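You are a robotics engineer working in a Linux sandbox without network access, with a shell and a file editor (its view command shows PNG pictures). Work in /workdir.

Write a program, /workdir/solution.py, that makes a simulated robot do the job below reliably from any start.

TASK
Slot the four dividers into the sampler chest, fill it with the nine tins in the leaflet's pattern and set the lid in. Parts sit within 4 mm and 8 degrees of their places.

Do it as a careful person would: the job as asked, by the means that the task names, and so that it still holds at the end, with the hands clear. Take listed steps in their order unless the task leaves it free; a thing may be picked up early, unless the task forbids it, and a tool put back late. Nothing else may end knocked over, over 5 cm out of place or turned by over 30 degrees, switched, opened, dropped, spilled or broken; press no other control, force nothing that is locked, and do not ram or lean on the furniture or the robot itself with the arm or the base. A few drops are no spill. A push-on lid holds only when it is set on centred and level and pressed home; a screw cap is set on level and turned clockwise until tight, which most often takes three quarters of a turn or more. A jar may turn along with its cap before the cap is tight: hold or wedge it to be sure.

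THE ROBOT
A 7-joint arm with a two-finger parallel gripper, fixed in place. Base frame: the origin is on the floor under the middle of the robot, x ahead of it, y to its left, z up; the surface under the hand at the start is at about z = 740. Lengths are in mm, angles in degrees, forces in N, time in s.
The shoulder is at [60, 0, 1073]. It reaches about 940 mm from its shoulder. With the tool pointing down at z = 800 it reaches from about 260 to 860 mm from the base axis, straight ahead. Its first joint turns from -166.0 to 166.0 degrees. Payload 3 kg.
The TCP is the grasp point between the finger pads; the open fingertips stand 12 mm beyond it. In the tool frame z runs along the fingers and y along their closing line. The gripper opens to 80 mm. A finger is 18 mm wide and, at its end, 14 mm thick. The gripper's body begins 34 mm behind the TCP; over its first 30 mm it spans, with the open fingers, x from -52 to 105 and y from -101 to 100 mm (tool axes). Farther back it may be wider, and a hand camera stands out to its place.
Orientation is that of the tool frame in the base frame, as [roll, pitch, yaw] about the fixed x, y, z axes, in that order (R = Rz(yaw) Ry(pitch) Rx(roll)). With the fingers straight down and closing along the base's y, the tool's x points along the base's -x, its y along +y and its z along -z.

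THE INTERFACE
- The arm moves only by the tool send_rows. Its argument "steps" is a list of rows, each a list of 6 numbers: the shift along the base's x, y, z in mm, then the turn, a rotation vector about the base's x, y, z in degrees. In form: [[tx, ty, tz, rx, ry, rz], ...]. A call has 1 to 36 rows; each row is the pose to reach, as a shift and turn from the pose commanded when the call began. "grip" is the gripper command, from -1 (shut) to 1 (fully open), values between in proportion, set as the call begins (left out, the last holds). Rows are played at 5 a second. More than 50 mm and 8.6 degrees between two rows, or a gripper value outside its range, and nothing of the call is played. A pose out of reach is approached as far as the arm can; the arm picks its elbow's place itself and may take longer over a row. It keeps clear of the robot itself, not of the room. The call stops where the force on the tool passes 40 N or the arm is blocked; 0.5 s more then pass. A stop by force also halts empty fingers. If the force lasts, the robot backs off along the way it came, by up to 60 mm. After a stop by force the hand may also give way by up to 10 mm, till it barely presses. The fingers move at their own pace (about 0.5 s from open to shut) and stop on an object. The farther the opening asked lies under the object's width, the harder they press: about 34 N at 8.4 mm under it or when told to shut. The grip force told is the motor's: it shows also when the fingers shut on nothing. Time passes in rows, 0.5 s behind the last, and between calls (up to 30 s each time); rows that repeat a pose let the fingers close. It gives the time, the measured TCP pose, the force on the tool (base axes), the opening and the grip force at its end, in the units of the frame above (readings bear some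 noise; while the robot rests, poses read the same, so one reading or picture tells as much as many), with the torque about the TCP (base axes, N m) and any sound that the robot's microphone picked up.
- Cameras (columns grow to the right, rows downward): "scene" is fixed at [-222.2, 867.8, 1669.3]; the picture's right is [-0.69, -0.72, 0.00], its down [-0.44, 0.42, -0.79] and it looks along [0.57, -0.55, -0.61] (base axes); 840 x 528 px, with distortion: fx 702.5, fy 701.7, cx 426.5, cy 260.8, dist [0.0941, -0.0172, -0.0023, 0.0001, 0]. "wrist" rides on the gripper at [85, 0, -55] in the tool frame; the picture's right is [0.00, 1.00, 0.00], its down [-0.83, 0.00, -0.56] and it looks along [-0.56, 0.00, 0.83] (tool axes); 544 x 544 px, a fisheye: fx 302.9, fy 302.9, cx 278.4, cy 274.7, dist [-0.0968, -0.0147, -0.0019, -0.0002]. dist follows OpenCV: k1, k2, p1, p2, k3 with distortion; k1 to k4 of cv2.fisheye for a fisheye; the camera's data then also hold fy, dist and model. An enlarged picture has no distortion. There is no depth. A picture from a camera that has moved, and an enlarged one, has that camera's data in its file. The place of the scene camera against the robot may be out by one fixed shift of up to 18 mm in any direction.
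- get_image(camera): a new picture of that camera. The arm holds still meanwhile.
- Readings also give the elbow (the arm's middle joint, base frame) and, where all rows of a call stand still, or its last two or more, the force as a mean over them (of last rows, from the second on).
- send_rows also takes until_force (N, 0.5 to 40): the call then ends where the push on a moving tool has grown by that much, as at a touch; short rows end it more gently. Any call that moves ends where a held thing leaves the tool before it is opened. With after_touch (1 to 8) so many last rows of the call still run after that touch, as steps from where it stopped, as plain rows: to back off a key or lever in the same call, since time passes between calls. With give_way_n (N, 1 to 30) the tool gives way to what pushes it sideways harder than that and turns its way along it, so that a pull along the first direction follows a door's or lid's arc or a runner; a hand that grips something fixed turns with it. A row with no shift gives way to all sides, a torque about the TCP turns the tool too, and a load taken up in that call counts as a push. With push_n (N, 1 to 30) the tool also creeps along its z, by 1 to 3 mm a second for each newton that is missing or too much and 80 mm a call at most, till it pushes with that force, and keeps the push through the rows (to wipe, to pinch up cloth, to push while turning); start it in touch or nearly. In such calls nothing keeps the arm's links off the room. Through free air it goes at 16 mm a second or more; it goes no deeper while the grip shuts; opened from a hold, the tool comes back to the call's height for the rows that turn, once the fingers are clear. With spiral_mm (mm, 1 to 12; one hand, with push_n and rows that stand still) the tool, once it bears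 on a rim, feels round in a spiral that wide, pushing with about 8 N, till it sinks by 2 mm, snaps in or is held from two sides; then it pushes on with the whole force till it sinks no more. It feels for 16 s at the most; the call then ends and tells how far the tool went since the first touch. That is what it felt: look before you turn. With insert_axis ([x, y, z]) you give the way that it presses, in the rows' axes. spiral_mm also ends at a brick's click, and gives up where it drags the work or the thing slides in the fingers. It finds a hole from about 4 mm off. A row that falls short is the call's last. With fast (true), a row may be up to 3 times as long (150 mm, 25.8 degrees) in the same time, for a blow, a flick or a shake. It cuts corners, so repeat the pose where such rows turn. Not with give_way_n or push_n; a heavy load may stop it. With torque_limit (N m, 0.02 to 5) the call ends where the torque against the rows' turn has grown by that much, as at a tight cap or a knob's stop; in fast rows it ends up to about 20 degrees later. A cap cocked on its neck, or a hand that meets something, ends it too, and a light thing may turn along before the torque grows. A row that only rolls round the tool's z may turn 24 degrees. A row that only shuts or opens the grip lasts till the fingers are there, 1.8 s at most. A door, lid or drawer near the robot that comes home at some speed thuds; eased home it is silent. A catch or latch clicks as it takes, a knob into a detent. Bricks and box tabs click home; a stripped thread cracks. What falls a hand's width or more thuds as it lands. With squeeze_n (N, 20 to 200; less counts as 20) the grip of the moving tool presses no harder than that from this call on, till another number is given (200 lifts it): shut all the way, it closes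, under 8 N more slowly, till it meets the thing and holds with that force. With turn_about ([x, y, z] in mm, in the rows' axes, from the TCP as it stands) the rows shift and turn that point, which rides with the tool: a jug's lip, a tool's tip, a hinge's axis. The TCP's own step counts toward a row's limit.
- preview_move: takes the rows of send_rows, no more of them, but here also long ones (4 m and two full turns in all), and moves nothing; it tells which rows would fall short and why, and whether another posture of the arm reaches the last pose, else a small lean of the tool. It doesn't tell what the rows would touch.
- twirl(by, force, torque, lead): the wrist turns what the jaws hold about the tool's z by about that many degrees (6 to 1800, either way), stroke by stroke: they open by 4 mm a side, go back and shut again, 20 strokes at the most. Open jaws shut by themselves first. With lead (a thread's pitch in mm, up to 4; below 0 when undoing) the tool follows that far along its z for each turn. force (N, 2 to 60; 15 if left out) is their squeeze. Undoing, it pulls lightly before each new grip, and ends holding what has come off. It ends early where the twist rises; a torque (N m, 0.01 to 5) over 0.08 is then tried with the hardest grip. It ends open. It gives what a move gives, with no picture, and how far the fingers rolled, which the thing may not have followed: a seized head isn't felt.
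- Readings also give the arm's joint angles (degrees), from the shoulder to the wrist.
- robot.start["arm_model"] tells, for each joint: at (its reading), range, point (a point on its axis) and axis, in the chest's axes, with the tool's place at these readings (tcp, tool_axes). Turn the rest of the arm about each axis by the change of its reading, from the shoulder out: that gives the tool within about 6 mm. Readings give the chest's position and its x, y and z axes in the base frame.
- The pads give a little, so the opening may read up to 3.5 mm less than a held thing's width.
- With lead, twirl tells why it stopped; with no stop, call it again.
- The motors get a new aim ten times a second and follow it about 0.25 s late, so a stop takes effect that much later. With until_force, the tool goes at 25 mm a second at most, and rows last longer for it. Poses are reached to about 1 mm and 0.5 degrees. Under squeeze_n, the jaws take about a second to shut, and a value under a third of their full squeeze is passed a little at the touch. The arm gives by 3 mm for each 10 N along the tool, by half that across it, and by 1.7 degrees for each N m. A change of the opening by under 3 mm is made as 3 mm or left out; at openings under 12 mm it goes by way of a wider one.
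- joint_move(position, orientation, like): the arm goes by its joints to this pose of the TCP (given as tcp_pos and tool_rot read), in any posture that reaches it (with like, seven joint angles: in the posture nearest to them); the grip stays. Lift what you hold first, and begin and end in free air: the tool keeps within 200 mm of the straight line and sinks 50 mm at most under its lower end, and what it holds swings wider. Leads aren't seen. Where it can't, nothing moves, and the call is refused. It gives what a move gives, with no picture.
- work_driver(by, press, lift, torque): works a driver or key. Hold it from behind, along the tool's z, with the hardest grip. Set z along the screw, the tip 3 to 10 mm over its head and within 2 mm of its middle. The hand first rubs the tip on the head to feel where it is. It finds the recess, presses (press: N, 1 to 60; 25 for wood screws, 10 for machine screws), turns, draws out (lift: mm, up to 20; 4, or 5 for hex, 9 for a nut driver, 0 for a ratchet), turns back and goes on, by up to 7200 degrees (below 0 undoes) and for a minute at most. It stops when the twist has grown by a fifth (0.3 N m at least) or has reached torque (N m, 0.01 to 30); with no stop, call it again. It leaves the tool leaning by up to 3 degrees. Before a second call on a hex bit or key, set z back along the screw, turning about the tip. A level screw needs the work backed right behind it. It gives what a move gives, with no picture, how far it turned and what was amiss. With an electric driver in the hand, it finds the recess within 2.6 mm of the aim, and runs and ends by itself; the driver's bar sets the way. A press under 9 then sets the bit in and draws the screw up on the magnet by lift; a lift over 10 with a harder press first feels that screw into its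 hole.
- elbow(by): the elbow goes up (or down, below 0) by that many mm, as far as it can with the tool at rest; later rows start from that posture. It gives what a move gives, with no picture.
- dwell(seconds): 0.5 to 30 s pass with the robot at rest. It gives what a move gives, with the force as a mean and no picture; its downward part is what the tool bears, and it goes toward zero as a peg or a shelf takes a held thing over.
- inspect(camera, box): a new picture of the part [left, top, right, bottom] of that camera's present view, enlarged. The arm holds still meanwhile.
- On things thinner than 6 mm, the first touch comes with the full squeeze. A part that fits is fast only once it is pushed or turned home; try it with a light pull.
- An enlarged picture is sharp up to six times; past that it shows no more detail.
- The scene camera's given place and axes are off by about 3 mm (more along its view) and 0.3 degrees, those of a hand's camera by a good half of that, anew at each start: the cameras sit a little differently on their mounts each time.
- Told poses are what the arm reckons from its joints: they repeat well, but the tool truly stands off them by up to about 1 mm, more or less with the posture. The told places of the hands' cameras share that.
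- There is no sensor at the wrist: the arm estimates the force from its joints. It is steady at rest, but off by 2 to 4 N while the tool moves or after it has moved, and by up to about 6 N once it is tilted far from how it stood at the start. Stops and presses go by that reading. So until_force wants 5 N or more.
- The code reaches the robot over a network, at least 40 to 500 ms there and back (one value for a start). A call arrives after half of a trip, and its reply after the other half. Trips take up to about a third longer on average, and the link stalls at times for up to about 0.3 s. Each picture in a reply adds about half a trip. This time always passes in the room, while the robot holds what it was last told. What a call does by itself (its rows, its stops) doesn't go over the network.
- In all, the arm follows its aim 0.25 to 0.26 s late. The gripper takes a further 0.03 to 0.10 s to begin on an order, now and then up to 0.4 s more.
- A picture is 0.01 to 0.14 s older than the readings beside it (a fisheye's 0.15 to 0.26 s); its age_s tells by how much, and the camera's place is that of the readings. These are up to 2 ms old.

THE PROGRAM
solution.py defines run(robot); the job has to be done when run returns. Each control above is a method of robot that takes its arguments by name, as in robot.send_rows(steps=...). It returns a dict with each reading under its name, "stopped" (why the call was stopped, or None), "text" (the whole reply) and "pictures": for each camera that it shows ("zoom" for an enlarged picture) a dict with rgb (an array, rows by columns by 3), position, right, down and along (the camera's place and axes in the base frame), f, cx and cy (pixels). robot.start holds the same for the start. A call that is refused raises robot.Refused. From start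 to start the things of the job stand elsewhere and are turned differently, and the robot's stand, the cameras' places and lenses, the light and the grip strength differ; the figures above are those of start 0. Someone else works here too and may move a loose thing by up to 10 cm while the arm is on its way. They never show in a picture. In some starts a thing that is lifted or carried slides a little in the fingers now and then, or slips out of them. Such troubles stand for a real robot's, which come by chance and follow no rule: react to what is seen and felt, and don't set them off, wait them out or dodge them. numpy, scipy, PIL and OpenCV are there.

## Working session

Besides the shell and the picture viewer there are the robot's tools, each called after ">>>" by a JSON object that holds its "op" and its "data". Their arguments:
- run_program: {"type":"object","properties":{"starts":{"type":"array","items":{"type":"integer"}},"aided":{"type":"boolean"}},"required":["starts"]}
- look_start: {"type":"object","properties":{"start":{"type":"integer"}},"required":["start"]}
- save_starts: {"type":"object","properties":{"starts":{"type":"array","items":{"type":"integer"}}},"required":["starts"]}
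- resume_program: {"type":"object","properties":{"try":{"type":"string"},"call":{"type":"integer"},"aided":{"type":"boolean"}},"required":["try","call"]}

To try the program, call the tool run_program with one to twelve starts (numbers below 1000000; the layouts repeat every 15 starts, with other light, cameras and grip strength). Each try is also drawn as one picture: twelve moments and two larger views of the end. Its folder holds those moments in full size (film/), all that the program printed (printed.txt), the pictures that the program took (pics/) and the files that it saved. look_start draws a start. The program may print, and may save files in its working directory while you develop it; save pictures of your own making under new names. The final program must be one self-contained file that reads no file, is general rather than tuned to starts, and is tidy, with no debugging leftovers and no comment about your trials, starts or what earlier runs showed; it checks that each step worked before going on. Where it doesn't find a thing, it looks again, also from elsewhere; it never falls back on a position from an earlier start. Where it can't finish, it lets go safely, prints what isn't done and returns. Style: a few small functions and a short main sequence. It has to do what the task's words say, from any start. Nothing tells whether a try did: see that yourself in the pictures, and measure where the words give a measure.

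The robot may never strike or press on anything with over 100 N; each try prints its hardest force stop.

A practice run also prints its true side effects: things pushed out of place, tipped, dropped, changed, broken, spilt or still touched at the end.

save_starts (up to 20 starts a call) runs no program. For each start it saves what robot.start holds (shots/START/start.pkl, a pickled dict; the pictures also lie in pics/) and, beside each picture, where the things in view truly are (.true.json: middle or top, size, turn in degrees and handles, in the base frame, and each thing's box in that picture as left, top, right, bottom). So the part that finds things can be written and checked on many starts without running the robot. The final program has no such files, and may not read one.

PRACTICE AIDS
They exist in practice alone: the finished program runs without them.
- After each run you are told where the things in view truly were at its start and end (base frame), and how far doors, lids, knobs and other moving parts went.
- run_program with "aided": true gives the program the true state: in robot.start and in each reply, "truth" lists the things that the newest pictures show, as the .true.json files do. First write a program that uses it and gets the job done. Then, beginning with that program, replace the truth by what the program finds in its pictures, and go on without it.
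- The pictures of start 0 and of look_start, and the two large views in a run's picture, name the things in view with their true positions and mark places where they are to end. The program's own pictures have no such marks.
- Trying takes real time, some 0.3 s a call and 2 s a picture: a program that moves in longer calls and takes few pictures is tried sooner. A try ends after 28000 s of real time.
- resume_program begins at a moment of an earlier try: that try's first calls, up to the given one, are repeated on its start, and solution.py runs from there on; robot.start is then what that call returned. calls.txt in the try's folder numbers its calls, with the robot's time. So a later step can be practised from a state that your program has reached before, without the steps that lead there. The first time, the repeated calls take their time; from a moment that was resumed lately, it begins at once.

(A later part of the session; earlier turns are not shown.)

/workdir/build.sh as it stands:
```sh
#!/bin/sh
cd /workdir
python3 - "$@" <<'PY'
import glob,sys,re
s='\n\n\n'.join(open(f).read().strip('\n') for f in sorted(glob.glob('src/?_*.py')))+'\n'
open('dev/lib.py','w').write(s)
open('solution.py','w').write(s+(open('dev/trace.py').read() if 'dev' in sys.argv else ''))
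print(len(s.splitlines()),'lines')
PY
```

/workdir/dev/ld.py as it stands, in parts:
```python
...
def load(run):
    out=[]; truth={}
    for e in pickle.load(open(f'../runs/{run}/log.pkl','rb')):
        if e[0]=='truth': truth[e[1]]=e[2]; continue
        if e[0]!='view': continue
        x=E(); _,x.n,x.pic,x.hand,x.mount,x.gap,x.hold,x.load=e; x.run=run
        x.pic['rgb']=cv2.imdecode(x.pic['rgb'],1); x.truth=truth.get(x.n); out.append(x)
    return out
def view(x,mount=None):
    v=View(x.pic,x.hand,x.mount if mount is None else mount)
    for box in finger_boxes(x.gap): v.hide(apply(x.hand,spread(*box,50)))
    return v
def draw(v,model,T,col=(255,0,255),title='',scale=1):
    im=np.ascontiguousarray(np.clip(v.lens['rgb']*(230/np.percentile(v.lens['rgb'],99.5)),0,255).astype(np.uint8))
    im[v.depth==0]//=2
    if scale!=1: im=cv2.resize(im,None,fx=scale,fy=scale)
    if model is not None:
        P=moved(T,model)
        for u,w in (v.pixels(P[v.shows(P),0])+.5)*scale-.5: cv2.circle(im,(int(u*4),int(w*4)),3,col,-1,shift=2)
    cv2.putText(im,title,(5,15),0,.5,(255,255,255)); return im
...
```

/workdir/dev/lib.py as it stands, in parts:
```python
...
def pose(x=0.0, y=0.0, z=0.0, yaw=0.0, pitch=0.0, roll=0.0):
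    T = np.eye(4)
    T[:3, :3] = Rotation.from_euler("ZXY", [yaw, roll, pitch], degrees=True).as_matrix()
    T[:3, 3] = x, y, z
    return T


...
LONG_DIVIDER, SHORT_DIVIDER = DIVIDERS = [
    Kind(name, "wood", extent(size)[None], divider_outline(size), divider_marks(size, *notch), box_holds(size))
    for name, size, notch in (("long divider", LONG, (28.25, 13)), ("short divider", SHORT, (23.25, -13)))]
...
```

```bash
cd /workdir; ./build.sh; grep -v '^    fit\|^    match\|get_image\|inspect\|rows {.grip.: 1}' runs/029_start157/trace.txt | sed -n '17,85p' | cut -c1-250; for s in 155 158 159 160 161; do echo; grep '^shove\|^pick_up\|MISHAP\|^    -> \|PROBE\|INJECT' runs/029_start$s/trace.txt | cut -c1-200 | grep -v 'MOVE cost [0-3]\.' | grep -v ' 748\.  .* -\?0\.  *-\?0\.  \]'; done
```

```text
1418 lines
      yellow tin[540.13 599.77 740.    12.     0.     0.  ]
calibrate
    mount [-0.3   0.84 -1.87  0.04  0.05 -0.09]
install long divider [ 0.   23.25  5.   -0.    0.    0.  ]
locate long divider[212.1  647.7  748.   -17.34   0.     0.  ] 162.66
    -> long divider[211.36 647.58 748.   -17.25   0.     0.  ]
  #19 t35.1 2rows {'grip': np.float64(-0.475)} -> [211.5, 647.5, 847.4] [179.9, 0.3, -17.3] F [-0.2, -0.3, 0.6] gap 20.6 J [ 59  38  19  99 -16  44 -75]  
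  #20 t38.2 12rows {'until_force': 10} -> [211.5, 647.5, 791.8] [179.8, 0.3, -17.3] F [0.3, -0.4, 2.1] gap 20.6 J [ 60  44  17  98 -18  40 -74]  
  #21 t39.3 1rows {'grip': -1.0} -> [211.5, 647.6, 792.1] [-179.8, -0.1, -17.3] F [0.0, -0.2, 1.5] gap 3.0 J [ 60  44  17  98 -19  39 -74]  
  #22 t40.4 2rows {} -> [211.4, 647.6, 808.9] [-179.9, -0.1, -17.3] F [-0.5, 0.5, 0.0] gap 3.0 J [ 60  42  18  99 -18  41 -74]  
  #23 t41.7 3rows {} -> [214.2, 656.4, 805.8] [165.9, 0.2, -17.3] F [-1.0, 0.8, 1.1] gap 3.0 J [ 62  51  19  80 -15  64 -78]  
INJECT lean -1
  #24 t42.6 1rows {'grip': -0.65} -> [214.4, 656.5, 806.0] [166.0, 0.2, -17.3] F [-0.4, 0.4, 1.8] gap 14.1 J [ 62  51  18  80 -15  64 -78]  
  #25 t43.7 2rows {} -> [214.4, 656.5, 856.1] [165.9, 0.1, -17.3] F [0.7, 2.2, 1.4] gap 14.1 J [ 61  46  20  81 -14  68 -78]  
find_again long divider[211.07 646.65 763.5  -17.25   0.   -14.  ] [423.18 483.91 745.   -41.56   0.     0.  ] [212.1  647.7  748.   -17.34   0.     0.  ] [211.07 646.65 763.5  -17.25   0.   -14.  ]
  #26 t45.8 7rows {} -> [214.3, 656.4, 946.9] [166.0, 0.1, -17.3] F [0.6, 1.9, 2.0] gap 14.1 J [ 60  40  22  78 -12  77 -79]  
    best_of 9 = [211.19 647.33 747.38 162.41  -0.05   4.42] 0.79 0.51
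    best_of 1 = [210.31 647.05 748.86 162.58   0.1    5.08] 0.83 0.49
    best_of 4 = [210.28 647.05 748.92 -17.42  -0.13  -5.12] 0.83 0.50
    -> long divider[210.28 647.05 748.33 -17.42  -0.13  -5.12]
pick_up long divider[210.28 647.05 748.33 -17.42  -0.13  -5.12] MOVE cost 2.3 w3 open 21 hold [  0.   0.  44. 180.   0.   0.] entry [211.36 650.82 792.15 162.58   0.13   5.12] to [422.98 483.79 745.   -41.37   0.     0.  ]
  #43 t85.0 23rows {'grip': np.float64(-0.475)} -> [212.4, 653.0, 846.6] [175.0, -0.1, -17.3] F [-1.4, 0.2, 1.3] gap 20.6 J [ 58  42  22  93 -18  53 -75]  
  #44 t86.9 6rows {'until_force': 10} -> [212.0, 652.8, 816.9] [174.9, -0.1, -17.3] F [-1.0, 1.5, 1.5] gap 20.6 J [ 58  45  21  92 -19  50 -74]  
  #45 t88.6 5rows {'until_force': 10} -> [210.9, 650.9, 792.3] [175.0, -0.1, -17.3] F [0.1, 1.9, 0.9] gap 20.6 J [ 59  47  20  92 -20  48 -74]  
  #46 t89.7 1rows {'grip': -1.0} -> [210.9, 651.0, 792.6] [175.1, -0.1, -17.3] F [0.7, 1.8, 1.3] gap 2.9 J [ 59  47  20  92 -20  48 -74]  
  #47 t91.6 6rows {} -> [211.4, 651.1, 876.7] [174.9, -0.2, -17.4] F [0.6, -0.4, -2.3] gap 2.9 J [ 57  39  23  93 -17  56 -75]  
lower_into [-0.   23.25  5.    0.    0.    0.  ]
track_chest 138.74
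  #48 t94.1 9rows {} -> [385.0, 485.9, 899.6] [179.8, -0.1, -41.3] F [-0.2, 0.5, -3.5] gap 2.9 J [ 39  20  17 119  -9  41 -76]  
  #50 t95.8 3rows {} -> [423.4, 484.9, 876.0] [-179.9, 0.0, -41.3] F [0.8, 0.9, -3.4] gap 2.9 J [ 38  25  15 115 -10  40 -78]  
  #51 t96.7 1rows {} -> [422.7, 484.7, 867.7] [179.9, 0.0, -41.3] F [0.1, 1.5, 1.0] gap 2.9 J [ 38  26  15 115 -10  39 -78]  
  #52 t99.2 27rows {'until_force': 10} -> [423.7, 485.6, 849.1] [-179.8, -0.2, -41.2] F [0.6, 1.4, 4.0] gap 3.0 J [ 38  29  14 114 -12  37 -77] stopped in row 9: TOUCH 
  #53 t116.3 2rows {'push_n': 10, 'spiral_mm': 4, 'insert_axis': [0, 0, -1]} -> [421.6, 491.8, 844.5] [179.2, 0.4, -38.5] F [2.4, -4.1, 10.3] gap 3.0 J [ 37  30  16 113 -12  38 -79]  [('the tool went since the first touch', [-2.1, 6.5, -4.2])]
PROBE time: 116.3 | tcp_pos: [421.6, 491.8, 844.5] | tool_rot: [179.2, 0.4, -38.5] | wrist_force: [2.4, -4.1, 10.3] | mean force: [-0.13, 0.31, 8.51] | torque: [-0.08, 0.12, 0.13] | finger_gap: 3.0 | gripper_force: 24.2 | joint angles: [37.6, 30.6, 1
  #54 t117.2 1rows {} -> [421.3, 492.1, 844.5] [179.2, 0.3, -38.5] F [1.8, -1.0, 4.2] gap 3.0 J [ 37  30  16 113 -12  38 -79]  
  #55 t134.3 2rows {'push_n': 10, 'spiral_mm': 4, 'insert_axis': [0, 0, -1]} -> [421.3, 496.4, 838.6] [179.6, 1.5, -39.1] F [0.6, -2.1, 9.4] gap 3.0 J [ 36  31  17 112 -12  38 -79]  [('the tool went since the first touch', [0.0, 4.1, -6.1])]
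PROBE time: 134.3 | tcp_pos: [421.3, 496.4, 838.6] | tool_rot: [179.6, 1.5, -39.1] | wrist_force: [0.6, -2.1, 9.4] | mean force: [0.41, -0.31, 8.6] | torque: [0.08, 0.22, 0.21] | finger_gap: 3.0 | gripper_force: 23.6 | joint angles: [36.6, 31.8, 17.6
  #56 t135.2 1rows {} -> [420.6, 496.1, 838.8] [179.6, 1.3, -39.3] F [2.5, 0.0, 2.0] gap 3.0 J [ 36  31  17 112 -12  37 -78]  
  #57 t137.1 6rows {} -> [420.6, 495.9, 917.5] [179.4, 1.2, -39.4] F [-0.6, 1.1, -1.0] gap 3.0 J [ 34  23  20 112  -9  46 -80]  
  lower_into MISHAP it catches on its way in
put_aside
set_down [212.1  647.7  748.   -17.34   0.     0.  ]
  #58 t139.6 9rows {} -> [211.4, 648.0, 875.5] [-179.7, 0.1, -17.4] F [-0.3, 1.8, -0.6] gap 3.0 J [ 54  36  25  99 -20  47 -73]  
  #59 t144.7 22rows {'until_force': 10} -> [211.6, 647.8, 788.3] [-179.8, 0.0, -17.0] F [-0.2, 0.6, 0.4] gap 3.0 J [ 57  45  21  98 -23  40 -72]  
  #60 t145.6 1rows {'grip': -0.65} -> [211.7, 647.7, 788.2] [-179.7, 0.0, -17.0] F [-0.1, 0.6, 0.7] gap 14.1 J [ 57  45  21  98 -23  40 -72]  
  #61 t146.7 2rows {} -> [212.1, 647.4, 813.3] [-179.8, 0.0, -17.0] F [1.2, 0.4, 0.3] gap 14.1 J [ 56  42  22  99 -22  42 -72]  
  #62 t148.0 3rows {} -> [211.5, 647.5, 843.5] [-179.7, 0.0, -17.1] F [-0.6, 0.2, 1.8] gap 14.1 J [ 55  39  23  99 -21  44 -73]  
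locate long divider[212.1  647.7  748.   -17.34   0.     0.  ] 162.66
    -> long divider[211.28 647.82 748.   -16.71   0.     0.  ]
pick_up long divider[211.28 647.82 748.   -16.71   0.     0.  ] MOVE cost 2.4 w3 open 21 hold [  0.   0.  44. 180.   0.   0.] entry [211.28 647.82 792.   163.29   0.     0.  ] to [423.28 484.23 745.   -41.46   0.     0.  ]
  #65 t150.7 2rows {'grip': np.float64(-0.475)} -> [211.1, 647.8, 844.0] [179.8, -0.2, -17.1] F [-1.0, 2.0, 0.7] gap 21.0 J [ 55  39  23  99 -21  45 -73]  
  #66 t153.6 11rows {'until_force': 10} -> [211.2, 647.8, 792.0] [179.8, -0.1, -16.6] F [0.9, 0.5, 1.8] gap 21.0 J [ 57  45  21  98 -24  41 -72]  
  #67 t154.7 1rows {'grip': -1.0} -> [211.2, 647.7, 792.0] [179.8, -0.2, -16.6] F [0.9, 0.4, 2.0] gap 2.6 J [ 57  45  21  98 -24  41 -72]  
  #68 t156.6 6rows {} -> [211.6, 647.4, 876.1] [179.7, -0.1, -16.5] F [-0.1, 1.0, -0.4] gap 2.6 J [ 54  36  25  99 -20  48 -74]  
lower_into [ 0.   23.25  5.   -0.    0.    0.  ]
track_chest 138.66
  #69 t159.1 9rows {} -> [385.6, 486.4, 900.0] [180.0, -0.1, -41.3] F [0.5, 0.2, 0.3] gap 2.6 J [ 36  20  19 119 -10  41 -75]  
  #71 t160.6 2rows {} -> [364.9, 488.6, 914.4] [-180.0, 0.0, -41.2] F [-1.5, 1.6, 0.6] gap 2.6 J [ 37  17  21 121  -9  42 -74]  
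  #73 t162.2 3rows {} -> [405.5, 483.6, 875.9] [179.7, -0.1, -50.4] F [0.5, 1.8, -1.2] gap 2.6 J [ 37  24  17 117 -11  39 -67]  
  #74 t163.1 1rows {} -> [405.1, 483.1, 866.1] [179.7, -0.1, -50.4] F [-0.4, -0.4, 1.8] gap 2.6 J [ 37  25  17 117 -11  38 -67]  
  #75 t165.1 27rows {'until_force': 10} -> [405.1, 484.3, 857.4] [179.6, -0.1, -50.3] F [-3.1, 0.1, 1.5] gap 2.6 J [ 37  26  16 117 -12  38 -66] stopped in row 7: TOUCH 
  #76 t182.4 2rows {'push_n': 10, 'spiral_mm': 4, 'insert_axis': [0, 0, -1]} -> [406.5, 482.6, 854.2] [-179.5, -0.1, -50.4] F [4.1, 3.2, 5.5] gap 2.7 J [ 37  26  17 117 -13  36 -66]  [('the tool went since the first touch', [1.4, -1.7, -3.2])]
PROBE time: 182.4 | tcp_pos: [406.5, 482.6, 854.2] | tool_rot: [-179.5, -0.1, -50.4] | wrist_force: [4.1, 3.2, 5.5] | mean force: [-0.39, 0.39, 8.24] | torque: [-0.01, -0.16, -0.08] | finger_gap: 2.7 | gripper_force: 23.6 | joint angles: [37.2, 26.9,
  #77 t183.3 1rows {} -> [405.2, 481.5, 854.2] [-179.8, -0.1, -50.3] F [0.7, 2.8, 2.7] gap 2.6 J [ 37  26  17 118 -13  36 -66]  
  #78 t200.4 2rows {'push_n': 10, 'spiral_mm': 4, 'insert_axis': [0, 0, -1]} -> [406.2, 480.0, 853.7] [-179.7, 0.0, -49.8] F [-0.2, 3.5, 9.4] gap 2.7 J [ 36  26  18 118 -13  36 -66]  [('the tool went since the first touch', [0.5, -1.7, -0.6])]
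PROBE time: 200.4 | tcp_pos: [406.2, 480.0, 853.7] | tool_rot: [-179.7, 0.0, -49.8] | wrist_force: [-0.2, 3.5, 9.4] | mean force: [0.16, 0.68, 8.17] | torque: [-0.12, -0.25, -0.12] | finger_gap: 2.7 | gripper_force: 24.3 | joint angles: [36.1, 26.9, 
  #79 t201.3 1rows {} -> [405.8, 479.3, 853.9] [-179.6, 0.1, -50.1] F [-1.0, 1.7, 4.3] gap 2.6 J [ 36  26  18 118 -13  36 -66]  
  #80 t203.0 5rows {} -> [405.0, 478.2, 914.8] [179.7, -0.2, -50.1] F [-0.7, 1.2, 1.1] gap 2.6 J [ 34  20  20 117 -10  44 -68]  
  lower_into MISHAP it catches on its way in

INJECT lean 1
INJECT lean 1
INJECT lean 1
    -> short divider[146.14 489.83 748.14 146.17  -0.    -5.17]
INJECT lean 1
    -> short divider[123.41 458.75 748.   146.16  -0.    -0.01]
    -> short divider[122.56 456.82 748.   145.9   -0.    -0.01]

INJECT lean 1
INJECT lean 1
    -> long divider[147.95 683.84 762.78 143.74   0.31 -12.5 ]
PROBE time: 205.8 | tcp_pos: [475.2, 545.0, 802.1] | tool_rot: [179.4, 0.5, 177.4] | wrist_force: [1.0, 2.8, 7.9] | mean force: [1.26, 0.08, 7.25] | torque: [-0.07, -0.04, -0.39] | finger_gap: 2.2 | g
PROBE time: 223.7 | tcp_pos: [475.4, 543.7, 801.4] | tool_rot: [179.4, 0.4, 176.1] | wrist_force: [1.0, 2.2, 6.5] | mean force: [0.59, -0.07, 7.79] | torque: [-0.04, 0.0, -0.04] | finger_gap: 2.2 | gr
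  lower_into MISHAP it catches on its way in
PROBE time: 253.8 | tcp_pos: [171.5, 714.2, 802.7] | tool_rot: [179.7, -0.1, -37.0] | wrist_force: [3.0, -1.4, 8.6] | mean force: [0.7, -0.09, 7.65] | torque: [-0.17, -0.04, 0.27] | finger_gap: 2.4 | 
INJECT lean -1
INJECT lean 1
    -> short divider[ 99.63 622.19 748.   143.62  -0.    -0.01]
    -> short divider[ 98.79 620.51 748.   143.64  -0.    -0.01]

INJECT lean 1
INJECT lean 1
INJECT lean 1
    -> short divider[ 47.84 533.66 748.27 -47.27  -0.1    5.31]
INJECT lean 1
    -> short divider[ 17.38 504.57 748.   132.75   0.    -0.01]
    -> short divider[ 15.6  503.09 748.   132.62   0.    -0.01]

INJECT lean 1
    -> long divider[179.24 698.32 748.33 -14.64  -0.12   5.36]
INJECT lean 1
INJECT lean 1
    -> short divider[159.77 620.65 748.36 -14.7   -0.15   6.35]

INJECT lean -1
INJECT lean 1
INJECT lean 1
    -> short divider[104.13 682.13 748.15 -44.28   0.01   5.45]
INJECT lean 1
    -> short divider[ 79.01 647.24 748.   135.14   0.    -0.01]
    -> short divider[ 77.79 645.73 748.   135.21   0.    -0.01]
```

View /workdir/runs/029_start157/film.png

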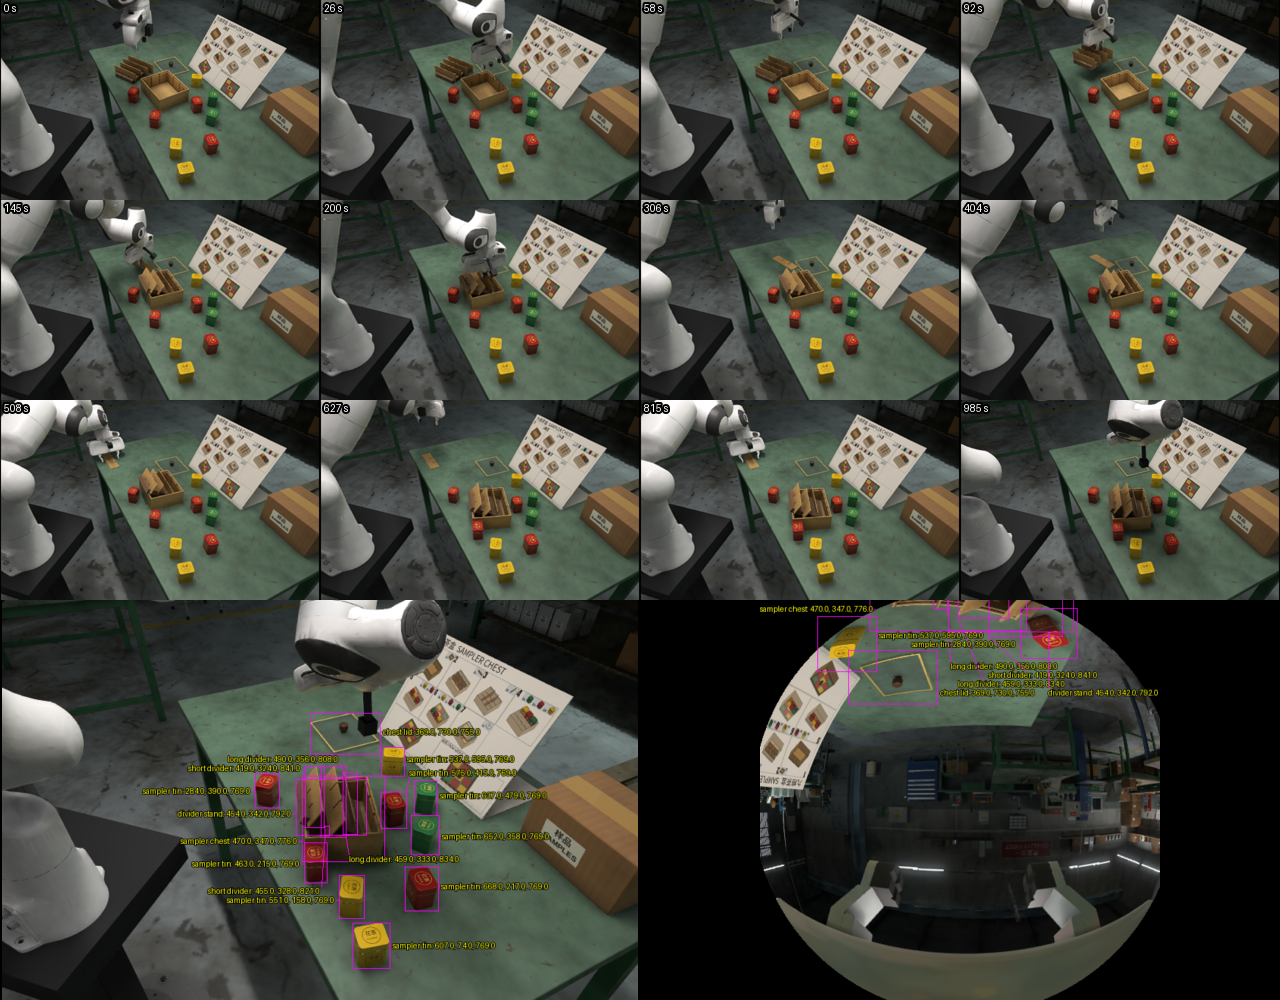

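```bash
cd /workdir; grep -v '^    fit\|^    match\|get_image\|inspect\|rows {.grip.: 1}' runs/029_start157/trace.txt | sed -n '110,175p' | cut -c1-250; grep -v '^    fit\|^    match\|get_image\|inspect\|rows {.grip.: 1}' runs/029_start158/trace.txt | grep -A42 '762.78 143.74' | head -48 | cut -c1-250
```

```text
    best_of 4 = [ 195.8   697.41  742.21  -53.73 -153.17   89.83] 0.87 2.00
    -> long divider[195.8  697.41 741.5  153.11   0.    90.  ]
shove long divider[195.8  697.41 741.5  153.11   0.    90.  ] PUSH cost 33.8 entry [ 302.54  672.43  753.3  -116.89    0.      0.  ] to [174.39 708.27 741.5  153.11   0.    90.  ]
  #126 t363.1 33rows {'grip': -1} -> [302.6, 672.6, 844.1] [180.0, 0.3, 63.1] F [0.9, 1.1, -0.3] gap 0.0 J [  38   54   41   83  -40   57 -152]  
  #127 t368.4 23rows {'until_force': 10} -> [302.9, 672.7, 753.9] [180.0, 0.3, 63.0] F [-0.1, 1.7, 1.4] gap 0.0 J [  42   63   37   79  -43   51 -151]  
  #128 t370.3 6rows {'until_force': 10} -> [275.8, 686.4, 753.0] [180.0, 0.3, 63.0] F [0.8, 1.3, 1.0] gap 0.0 J [  45   64   37   78  -43   52 -149]  
  #129 t371.2 1rows {} -> [278.5, 684.8, 752.8] [-179.9, 0.3, 63.0] F [1.2, 1.1, 2.1] gap 0.0 J [  44   64   37   78  -43   52 -149]  
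  #130 t373.3 7rows {} -> [279.1, 684.8, 844.2] [180.0, 0.3, 63.0] F [1.3, 0.7, -0.6] gap 0.0 J [  41   55   41   81  -39   58 -150]  
find_again long divider[174.39 708.27 741.5  153.11   0.    90.  ] [408.45 479.76 745.   -50.09   0.     0.  ] [212.1  647.7  748.   -17.34   0.     0.  ] [174.39 708.27 741.5  153.11   0.    90.  ]
  #131 t375.4 7rows {} -> [279.9, 684.5, 941.8] [-179.9, 0.3, 62.9] F [1.2, 1.5, 2.8] gap 0.0 J [  39   47   45   80  -35   66 -153]  
    best_of 9 = [ 174.11  708.49  742.87  -31.64 -175.14   88.09] 0.90 1.78
    best_of 1 = [173.83 708.19 741.91 160.49  -7.3   89.47] 0.89 1.80
    best_of 4 = [173.81 708.2  741.81 -27.34  -0.51 -89.18] 0.90 1.97
    -> long divider[173.81 708.2  741.5  -27.34  -0.51 -90.  ]
pick_up long divider[173.81 708.2  741.5  -27.34  -0.51 -90.  ] MOVE cost 23.1 w52 open 70 hold [  0.   -11.89  26.   150.     0.   -90.  ] entry [185.54 731.4  753.39 153.17  30.    -0.  ] to [430.58 376.53 826.3   39.91  90.    -5.  ]
  #148 t427.9 22rows {'grip': np.float64(0.7500000000000004)} -> [185.4, 731.2, 847.2] [179.8, -29.9, -26.7] F [-1.2, 1.6, 0.9] gap 70.1 J [ 77  62  17  55 -42  81 -52]  
  #149 t432.4 19rows {'until_force': 10} -> [185.3, 731.6, 755.4] [-179.9, -29.8, -26.9] F [0.1, 0.9, 4.7] gap 69.9 J [ 79  73  15  49 -43  76 -50]  
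  #150 t434.0 1rows {'grip': -1.0} -> [185.6, 731.9, 755.4] [-179.9, -30.0, -26.9] F [-1.3, 1.7, 4.5] gap 51.4 J [ 79  73  15  48 -43  77 -50]  
  #151 t436.1 7rows {} -> [185.6, 730.9, 845.4] [-180.0, -30.1, -26.9] F [-1.6, 2.6, 0.5] gap 51.4 J [ 78  62  16  55 -42  81 -51]  
set_down [430.58 376.53 826.3   39.91  90.    -5.  ]
  #152 t440.0 16rows {} -> [459.5, 383.0, 919.8] [-179.9, 55.0, -50.0] F [0.7, -0.5, 0.9] gap 51.5 J [ -25   38   59  121   28   51 -120]  
  #153 t441.4 25rows {'until_force': 10} -> [460.2, 383.5, 917.1] [-179.3, 55.2, -49.4] F [1.0, 0.3, 1.3] gap 51.5 J [ -25   38   59  121   28   50 -120] stopped in row 3: TOUCH 
  set_down MISHAP something is in the way of putting it down
  #154 t442.2 1rows {} -> [459.5, 383.1, 920.4] [-179.3, 55.2, -49.4] F [0.5, -1.0, 0.3] gap 51.5 J [ -26   38   59  122   28   50 -120]  
put_aside
set_down [ -6.77 651.66 741.5  -45.     0.   -90.  ]
  #155 t446.9 19rows {} -> [11.4, 670.2, 847.4] [-179.7, -30.0, -45.4] F [0.3, 0.7, 0.6] gap 51.4 J [ 85  55  21  66 -33  88 -22]  
  #156 t452.6 25rows {'until_force': 10} -> [11.4, 671.0, 755.5] [-179.8, -29.9, -45.3] F [0.3, 1.8, 8.2] gap 51.4 J [ 87  65  19  62 -35  82 -21]  
  #157 t454.1 1rows {'grip': 0.56} -> [11.3, 670.9, 755.5] [-179.8, -30.0, -45.3] F [-0.4, 2.5, 0.8] gap 62.2 J [ 87  65  19  62 -35  82 -21]  
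  #158 t455.2 2rows {} -> [11.3, 670.0, 775.7] [-179.8, -30.0, -45.3] F [-1.4, 2.8, 0.8] gap 62.2 J [ 86  63  20  64 -34  83 -21]  
  #159 t456.9 5rows {} -> [11.8, 670.3, 847.7] [-179.8, -30.0, -45.3] F [0.5, 2.0, 1.2] gap 62.2 J [ 85  55  21  66 -33  88 -22]  
find_again long divider[ -6.77 651.66 741.5  -45.     0.   -90.  ] [408.45 479.76 745.   -50.09   0.     0.  ] [212.1  647.7  748.   -17.34   0.     0.  ] [ -6.77 651.66 741.5  -45.     0.   -90.  ]
  #160 t459.0 7rows {} -> [11.9, 670.3, 945.6] [-179.8, -29.9, -45.3] F [-0.5, 2.1, 0.7] gap 62.2 J [ 85  49  22  64 -31  96 -25]  
    best_of 9 = [ -8.97 655.12 741.89  22.55  66.7  -89.6 ] 0.91 1.93
    best_of 1 = [ -8.85 655.02 741.96 -43.51   0.18 -87.77] 0.83 1.96
    best_of 4 = [ -8.87 655.   741.84 -41.45   2.27 -87.55] 0.81 1.96
    -> long divider[ -8.88 654.98 741.5  -41.45   2.27 -90.  ]
pick_up long divider[ -8.88 654.98 741.5  -41.45   2.27 -90.  ] MOVE cost 21.3 w52 open 70 hold [  0.   -11.89  26.   150.     0.   -90.  ] entry [  9.08 673.77 753.39 136.29  30.    -0.  ] to [430.58 376.53 826.3   39.91  90.    -5.  ]
  #177 t503.9 18rows {'grip': np.float64(0.7500000000000004)} -> [9.1, 674.2, 847.3] [179.7, -30.0, -43.4] F [-0.8, 2.0, 1.0] gap 70.1 J [ 86  56  21  65 -33  88 -24]  
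  #178 t508.4 19rows {'until_force': 10} -> [9.6, 674.2, 755.5] [180.0, -30.0, -43.8] F [-0.4, -1.5, 7.0] gap 69.6 J [ 87  66  19  61 -35  82 -22]  
  #179 t509.9 1rows {'grip': -1.0} -> [9.2, 674.6, 755.4] [-179.9, -29.8, -43.9] F [-0.8, 2.1, 6.8] gap 51.4 J [ 87  66  19  61 -35  82 -22]  
  #180 t512.0 7rows {} -> [9.3, 673.6, 845.7] [179.8, -30.1, -43.8] F [-0.2, 2.1, 1.0] gap 51.4 J [ 86  56  20  65 -33  88 -24]  
set_down [430.58 376.53 826.3   39.91  90.    -5.  ]
  #181 t516.5 19rows {} -> [459.9, 383.5, 920.5] [179.9, 55.6, -50.3] F [1.3, 0.5, 1.1] gap 51.2 J [ -26   38   59  121   28   50 -120]  
  #182 t517.8 25rows {'until_force': 10} -> [460.0, 383.8, 918.3] [179.9, 55.4, -50.3] F [0.4, -0.7, 0.5] gap 51.2 J [ -25   39   59  121   28   50 -120] stopped in row 3: TOUCH 
  set_down MISHAP something is in the way of putting it down
  #183 t518.7 1rows {} -> [459.9, 383.6, 920.1] [179.9, 55.3, -50.3] F [1.6, -1.6, -0.4] gap 51.2 J [ -26   38   59  121   28   50 -119]  
put_aside
set_down [ -6.77 651.66 741.5  -45.     0.   -90.  ]
  #184 t523.2 19rows {} -> [11.0, 670.2, 847.6] [-179.8, -29.8, -45.0] F [-1.2, 2.0, 0.3] gap 51.2 J [ 85  55  21  67 -33  87 -23]  
  #185 t529.2 25rows {'until_force': 10} -> [11.8, 671.3, 756.3] [-179.8, -29.7, -45.0] F [-0.3, 1.1, 0.6] gap 51.2 J [ 86  65  19  63 -35  82 -21] stopped in row 25: TOUCH 
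  #186 t530.3 1rows {'grip': 0.5550000000000002} -> [11.7, 670.5, 756.0] [-179.9, -29.7, -45.0] F [-0.5, 2.6, 0.5] gap 62.2 J [ 86  65  19  63 -35  81 -21]  
  #187 t531.4 2rows {} -> [12.1, 670.4, 781.5] [-179.8, -29.7, -45.0] F [0.0, 2.7, -0.3] gap 62.2 J [ 86  62  20  65 -34  83 -21]  
  #188 t533.1 5rows {} -> [11.7, 670.0, 847.1] [-179.9, -29.7, -45.0] F [-0.4, 1.9, 0.1] gap 62.2 J [ 85  55  21  67 -33  87 -23]  
find_again long divider[ -6.77 651.66 741.5  -45.     0.   -90.  ] [408.45 479.76 745.   -50.09   0.     0.  ] [212.1  647.7  748.   -17.34   0.     0.  ] [ -6.77 651.66 741.5  -45.     0.   -90.  ]
  #189 t535.2 7rows {} -> [11.7, 670.4, 944.5] [-179.9, -29.7, -44.9] F [-1.7, 2.1, -0.4] gap 62.2 J [ 85  48  22  65 -31  96 -26]  
    best_of 9 = [ -6.44 653.41 741.77 111.85 155.85 -89.49] 0.99 1.92
    best_of 1 = [ -6.43 653.48 742.05 129.97 173.81 -89.36] 0.99 1.77
    best_of 4 = [  -6.43  653.48  742.06  -49.83 -174.01   89.34] 0.99 2.00
    -> long divider[  -6.43  653.48  741.5   -49.83 -174.01   90.  ]
pick_up long divider[  -6.43  653.48  741.5   -49.83 -174.01   90.  ] MOVE cost 21.3 w52 open 70 hold [  0.    11.89  26.   -30.     0.   -90.  ] entry [ 11.58 672.23 753.39 136.16  30.     0.  ] to [ 430.58  376.53  826.3  -140.09  -90.      5.  ]
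  #206 t579.6 18rows {'grip': np.float64(0.7500000000000004)} -> [11.3, 672.4, 846.7] [-179.9, -30.1, -44.0] F [-1.1, 3.2, 1.1] gap 70.1 J [ 86  56  21  66 -33  88 -24]  
  #207 t584.1 19rows {'until_force': 10} -> [11.3, 672.6, 755.4] [-179.9, -30.1, -44.1] F [-0.5, 0.4, 7.1] gap 70.1 J [ 87  65  19  62 -35  82 -22]  
  #208 t585.7 1rows {'grip': -1.0} -> [11.3, 672.8, 755.4] [-179.9, -29.9, -44.0] F [-2.3, 3.2, 5.3] gap 51.4 J [ 87  65  19  62 -35  82 -22]  
  #209 t587.8 7rows {} -> [11.7, 671.9, 845.4] [-180.0, -30.0, -44.0] F [0.0, 1.3, -0.4] gap 51.4 J [ 86  56  21  66 -33  87 -24]  
set_down [ 430.58  376.53  826.3  -140.09  -90.      5.  ]
    -> long divider[147.95 683.84 762.78 143.74   0.31 -12.5 ]
pick_up long divider[147.95 683.84 762.78 143.74   0.31 -12.5 ] MOVE cost 2.3 w3 open 21 hold [ 0.  0. 44. -0.  0.  0.] entry [142.13 676.3  805.73 143.74   0.31 -12.5 ] to [475.16 545.06 745.    -3.34   0.     0.  ]
  #86 t169.5 20rows {'grip': np.float64(-0.475)} -> [138.4, 672.1, 849.0] [-167.4, -0.6, -36.2] F [0.6, 0.8, 0.0] gap 20.9 J [ 64  37  20 104 -34  33 -35]  
  #87 t170.9 4rows {'until_force': 10} -> [139.2, 672.0, 830.3] [-167.4, -0.6, -36.3] F [1.2, 0.3, -0.1] gap 20.9 J [ 65  39  19 104 -36  31 -34]  
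  #88 t172.8 6rows {'until_force': 10} -> [141.5, 676.2, 805.8] [-167.8, -0.2, -36.4] F [0.9, 0.7, 0.4] gap 20.9 J [ 66  42  18 102 -36  30 -34]  
  #89 t173.9 1rows {'grip': -1.0} -> [142.4, 676.2, 806.3] [-168.0, -0.2, -36.3] F [2.6, 1.0, 1.5] gap 2.3 J [ 65  42  18 102 -36  30 -34]  
  #90 t175.6 5rows {} -> [142.1, 676.0, 876.8] [-167.8, -0.3, -36.4] F [1.6, -0.6, -1.3] gap 2.2 J [ 62  35  22 104 -32  36 -37]  
lower_into [  0.   -23.25   5.     0.     0.     0.  ]
track_chest -3.34
  #91 t180.4 21rows {} -> [507.0, 566.9, 900.0] [-179.9, 0.0, 176.7] F [0.8, 0.4, -1.5] gap 2.2 J [54 41 -3 83  2 55 53]  
  #93 t182.0 3rows {} -> [474.9, 545.2, 876.3] [179.7, -0.1, 176.7] F [1.8, 0.3, -0.9] gap 2.2 J [55 36 -3 95  2 48 54]  
  #94 t182.9 1rows {} -> [475.1, 545.1, 865.9] [179.7, -0.1, 176.7] F [1.3, -0.3, -1.0] gap 2.2 J [55 37 -3 95  2 47 54]  
  #95 t188.5 27rows {'until_force': 10} -> [475.3, 545.9, 803.8] [179.5, 0.0, 176.7] F [1.8, -0.5, 0.3] gap 2.2 J [54 44 -2 94  3 41 54] stopped in row 25: TOUCH 
  #96 t205.8 2rows {'push_n': 10, 'spiral_mm': 4, 'insert_axis': [0, 0, -1]} -> [475.2, 545.0, 802.1] [179.4, 0.5, 177.4] F [1.0, 2.8, 7.9] gap 2.2 J [54 44 -2 94  2 40 53]  [('the tool went since the first touch', [0.1, -0.8, -1.6])]
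PROBE time: 205.8 | tcp_pos: [475.2, 545.0, 802.1] | tool_rot: [179.4, 0.5, 177.4] | wrist_force: [1.0, 2.8, 7.9] | mean force: [1.26, 0.08, 7.25] | torque: [-0.07, -0.04, -0.39] | finger_gap: 2.2 | gripper_force: 34.3 | joint angles: [54.7, 44.2, -2
  #97 t206.6 1rows {} -> [474.8, 544.3, 802.3] [179.4, 0.3, 176.9] F [1.5, 2.7, 3.1] gap 2.2 J [54 44 -2 94  2 40 54]  
  #98 t223.7 2rows {'push_n': 10, 'spiral_mm': 4, 'insert_axis': [0, 0, -1]} -> [475.4, 543.7, 801.4] [179.4, 0.4, 176.1] F [1.0, 2.2, 6.5] gap 2.2 J [54 44 -2 94  2 40 55]  [('the tool went since the first touch', [0.4, -1.1, -0.7])]
PROBE time: 223.7 | tcp_pos: [475.4, 543.7, 801.4] | tool_rot: [179.4, 0.4, 176.1] | wrist_force: [1.0, 2.2, 6.5] | mean force: [0.59, -0.07, 7.79] | torque: [-0.04, 0.0, -0.04] | finger_gap: 2.2 | gripper_force: 35.0 | joint angles: [54.7, 44.1, -2.
  #99 t224.6 1rows {} -> [475.1, 542.9, 801.5] [179.3, 0.4, 176.7] F [1.1, 1.1, 2.7] gap 2.2 J [54 44 -2 95  2 40 54]  
  #100 t226.8 8rows {} -> [475.2, 542.1, 916.4] [179.4, 0.4, 176.7] F [1.1, 0.7, 0.0] gap 2.2 J [54 32 -2 95  1 51 54]  
  lower_into MISHAP it catches on its way in
put_aside
set_down [170.74 714.91 748.   143.96   0.     0.  ]
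  #101 t231.7 21rows {} -> [171.4, 714.2, 875.9] [179.8, -0.1, -36.3] F [0.6, -1.4, -0.9] gap 2.2 J [ 60  47  27  82 -23  56 -50]  
  #102 t236.5 22rows {'until_force': 10} -> [171.4, 715.2, 804.3] [179.8, -0.1, -36.3] F [1.2, -0.7, 0.9] gap 2.3 J [ 62  54  25  80 -26  51 -49] stopped in row 21: TOUCH 
  #103 t253.8 2rows {'push_n': 10, 'spiral_mm': 4, 'insert_axis': [0, 0, -1]} -> [171.5, 714.2, 802.7] [179.7, -0.1, -37.0] F [3.0, -1.4, 8.6] gap 2.4 J [ 62  54  25  80 -26  51 -48]  [('the tool went since the first touch', [0.4, -0.7, -1.5])]
PROBE time: 253.8 | tcp_pos: [171.5, 714.2, 802.7] | tool_rot: [179.7, -0.1, -37.0] | wrist_force: [3.0, -1.4, 8.6] | mean force: [0.7, -0.09, 7.65] | torque: [-0.17, -0.04, 0.27] | finger_gap: 2.4 | gripper_force: 35.1 | joint angles: [62.1, 54.4, 2
  #104 t254.6 1rows {} -> [170.3, 714.2, 802.6] [179.8, -0.1, -36.2] F [2.2, -0.5, 3.8] gap 2.4 J [ 62  54  25  80 -26  50 -49]  
  #105 t256.1 1rows {'grip': -0.665} -> [170.3, 714.1, 802.4] [179.7, -0.1, -36.1] F [0.7, -0.1, 0.2] gap 13.4 J [ 62  54  25  80 -26  51 -49]  
  #106 t257.2 2rows {} -> [170.2, 714.2, 827.3] [179.8, -0.1, -36.1] F [-0.7, -0.4, -0.4] gap 13.4 J [ 61  51  25  81 -25  52 -49]  
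  #107 t258.3 2rows {} -> [170.0, 714.2, 843.8] [179.8, -0.1, -36.1] F [0.1, 0.0, -0.6] gap 13.4 J [ 61  50  26  81 -25  54 -49]  
locate long divider[170.74 714.91 748.   143.96   0.     0.  ] 143.96
    -> long divider[171.07 713.98 748.   143.83   0.     0.  ]
pick_up long divider[171.07 713.98 748.   143.83   0.     0.  ] MOVE cost 2.1 w3 open 21 hold [ 0.  0. 44. -0.  0.  0.] entry [171.07 713.98 792.   143.83   0.     0.  ] to [475.23 545.34 745.    -3.34   0.     0.  ]
  #110 t260.8 2rows {'grip': np.float64(-0.475)} -> [171.1, 713.5, 843.6] [179.8, -0.1, -36.2] F [0.2, -0.5, -1.5] gap 21.4 J [ 61  50  26  82 -25  53 -49]  
  #111 t263.7 11rows {'until_force': 10} -> [170.8, 713.8, 792.0] [179.8, -0.1, -36.2] F [0.2, -0.1, -2.2] gap 21.4 J [ 62  55  24  80 -26  50 -48]  
  #112 t264.8 1rows {'grip': -1.0} -> [170.6, 713.8, 791.9] [-179.9, 0.1, -36.2] F [0.4, 0.4, -1.8] gap 3.0 J [ 62  55  24  80 -26  49 -48]  
  #113 t266.6 6rows {} -> [170.6, 713.4, 875.9] [-180.0, 0.0, -36.2] F [1.3, 0.2, -1.1] gap 3.0 J [ 60  47  27  82 -24  56 -50]  
lower_into [  0.   -23.25   5.    -0.     0.     0.  ]
track_chest -3.38
  #114 t271.5 21rows {} -> [506.3, 566.9, 899.9] [179.9, 0.2, 176.6] F [0.1, 0.0, 0.2] gap 3.0 J [52 41  0 83  0 55 54]  
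  #116 t273.2 3rows {} -> [474.9, 541.7, 875.7] [180.0, 0.1, 176.7] F [1.2, -0.5, 0.0] gap 3.0 J [53 36  0 95  0 47 55]  
  #117 t274.1 1rows {} -> [474.8, 542.1, 866.2] [179.9, 0.2, 176.7] F [0.9, -0.6, 0.1] gap 3.0 J [53 37  0 95  0 46 55]  
  #118 t280.1 27rows {'until_force': 10} -> [474.7, 542.3, 788.8] [179.9, 0.2, 176.7] F [-0.1, -0.6, 3.6] gap 3.0 J [53 45  0 94  0 40 55]  
```

```bash
cd /workdir; grep -B45 '762.78 143.74' runs/029_start158/trace.txt | head -46 | grep 'fit\|best_of\|find_again\|inspect' | cut -c1-200; cd dev; python3 - <<'E'
from ld import *
L=[x for x in load('029_start158') if 60<x.n<86]
print([x.n for x in L]); print([t for t in L[-1].truth if 'long' in t['name']])
T=pose(147.95,683.84,762.78,143.74,.31,-12.5)
ims=[cv2.resize(draw(view(x),LONG_DIVIDER.model,T),(600,450)) for x in L[-4:]]
cv2.imwrite('/tmp/a.png',np.vstack([np.hstack(ims[:2]),np.hstack(ims[2:])])[...,::-1])
E
```

```text
    fit = [476.52 568.27 740.    -3.34   0.     0.  ] 0.93
    fit = [474.48 568.37 740.    -3.38   0.     0.  ] 0.93
    fit = [136.46 667.76 740.   -36.12   0.     0.  ] 0.52
    fit = [135.43 666.4  740.   -36.04   0.     0.  ] 0.57
    fit = [122.09 647.45 748.   -36.09   0.     0.  ] 0.97
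    fit = [ 98.14 615.15 748.   -36.11   0.     0.  ] 0.96
    fit = [307.92 832.58 740.    72.06   0.     0.  ] 0.91
    fit = [281.63 498.66 740.    89.76   0.     0.  ] 0.38
    fit = [151.34 689.75 774.57 -50.86  15.94  82.68] 0.24
    fit = [ 150.07  690.61  775.72  136.13 -172.42   81.08] 0.28
    fit = [141.29 675.19 781.31 -35.1  178.72  46.96] 0.22
    fit = [ 153.75  690.45  775.68  128.1  -163.66   61.74] 0.16
    fit = [134.27 640.46 739.3  144.24   0.01   0.62] 0.33
    fit = [188.07 639.57 811.52 144.07   0.53   0.22] 0.20
    fit = [475.92 545.95 745.29  -3.75  -0.88   0.69] 0.13
    fit = [149.01 689.47 747.26 -35.24   1.11  -0.78] 0.13
    fit = [148.56 684.44 765.13 -36.19   0.06  14.39] 0.44
    best_of 9 = [148.56 684.44 765.13 -36.19   0.06  14.39] 0.44 0.50
  #79 inspect [138, 159, 399, 338]
  #81 inspect [202, 121, 405, 364]
  #83 inspect [146, 154, 395, 348]
  #85 inspect [170, 143, 402, 356]
    fit = [147.96 684.03 764.6  -36.19  -0.04  12.97] 0.46
    best_of 1 = [147.96 684.03 764.6  -36.19  -0.04  12.97] 0.46 0.31
    fit = [140.67 673.88 816.13 143.83 179.99 -14.43] 0.50
    fit = [ 140.68  673.87  816.12  -36.16 -179.98   14.42] 0.49
    fit = [147.95 683.84 764.02 143.74   0.31 -12.5 ] 0.47
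    fit = [147.93 683.84 764.02 -36.24  -0.29  12.49] 0.47
    best_of 4 = [147.95 683.84 764.02 143.74   0.31 -12.5 ] 0.47 0.37
[61, 71, 73, 75, 77, 79, 81, 83, 85]
[{'name': 'long divider', 'centre': [146.0, 682.0, 774.0], 'size': [173.0, 3.0, 52.0], 'yaw': -36.0, 'tilt': 4, 'foot_top_z': [748.0, 800.0]}, {'name': 'long divider', 'centre': [478.0, 592.0, 771.0], 'size': [173.0, 3.0, 52.0], 'yaw': 177.0, 'tilt': 0, 'foot_top_z': [745.0, 797.0]}]
```

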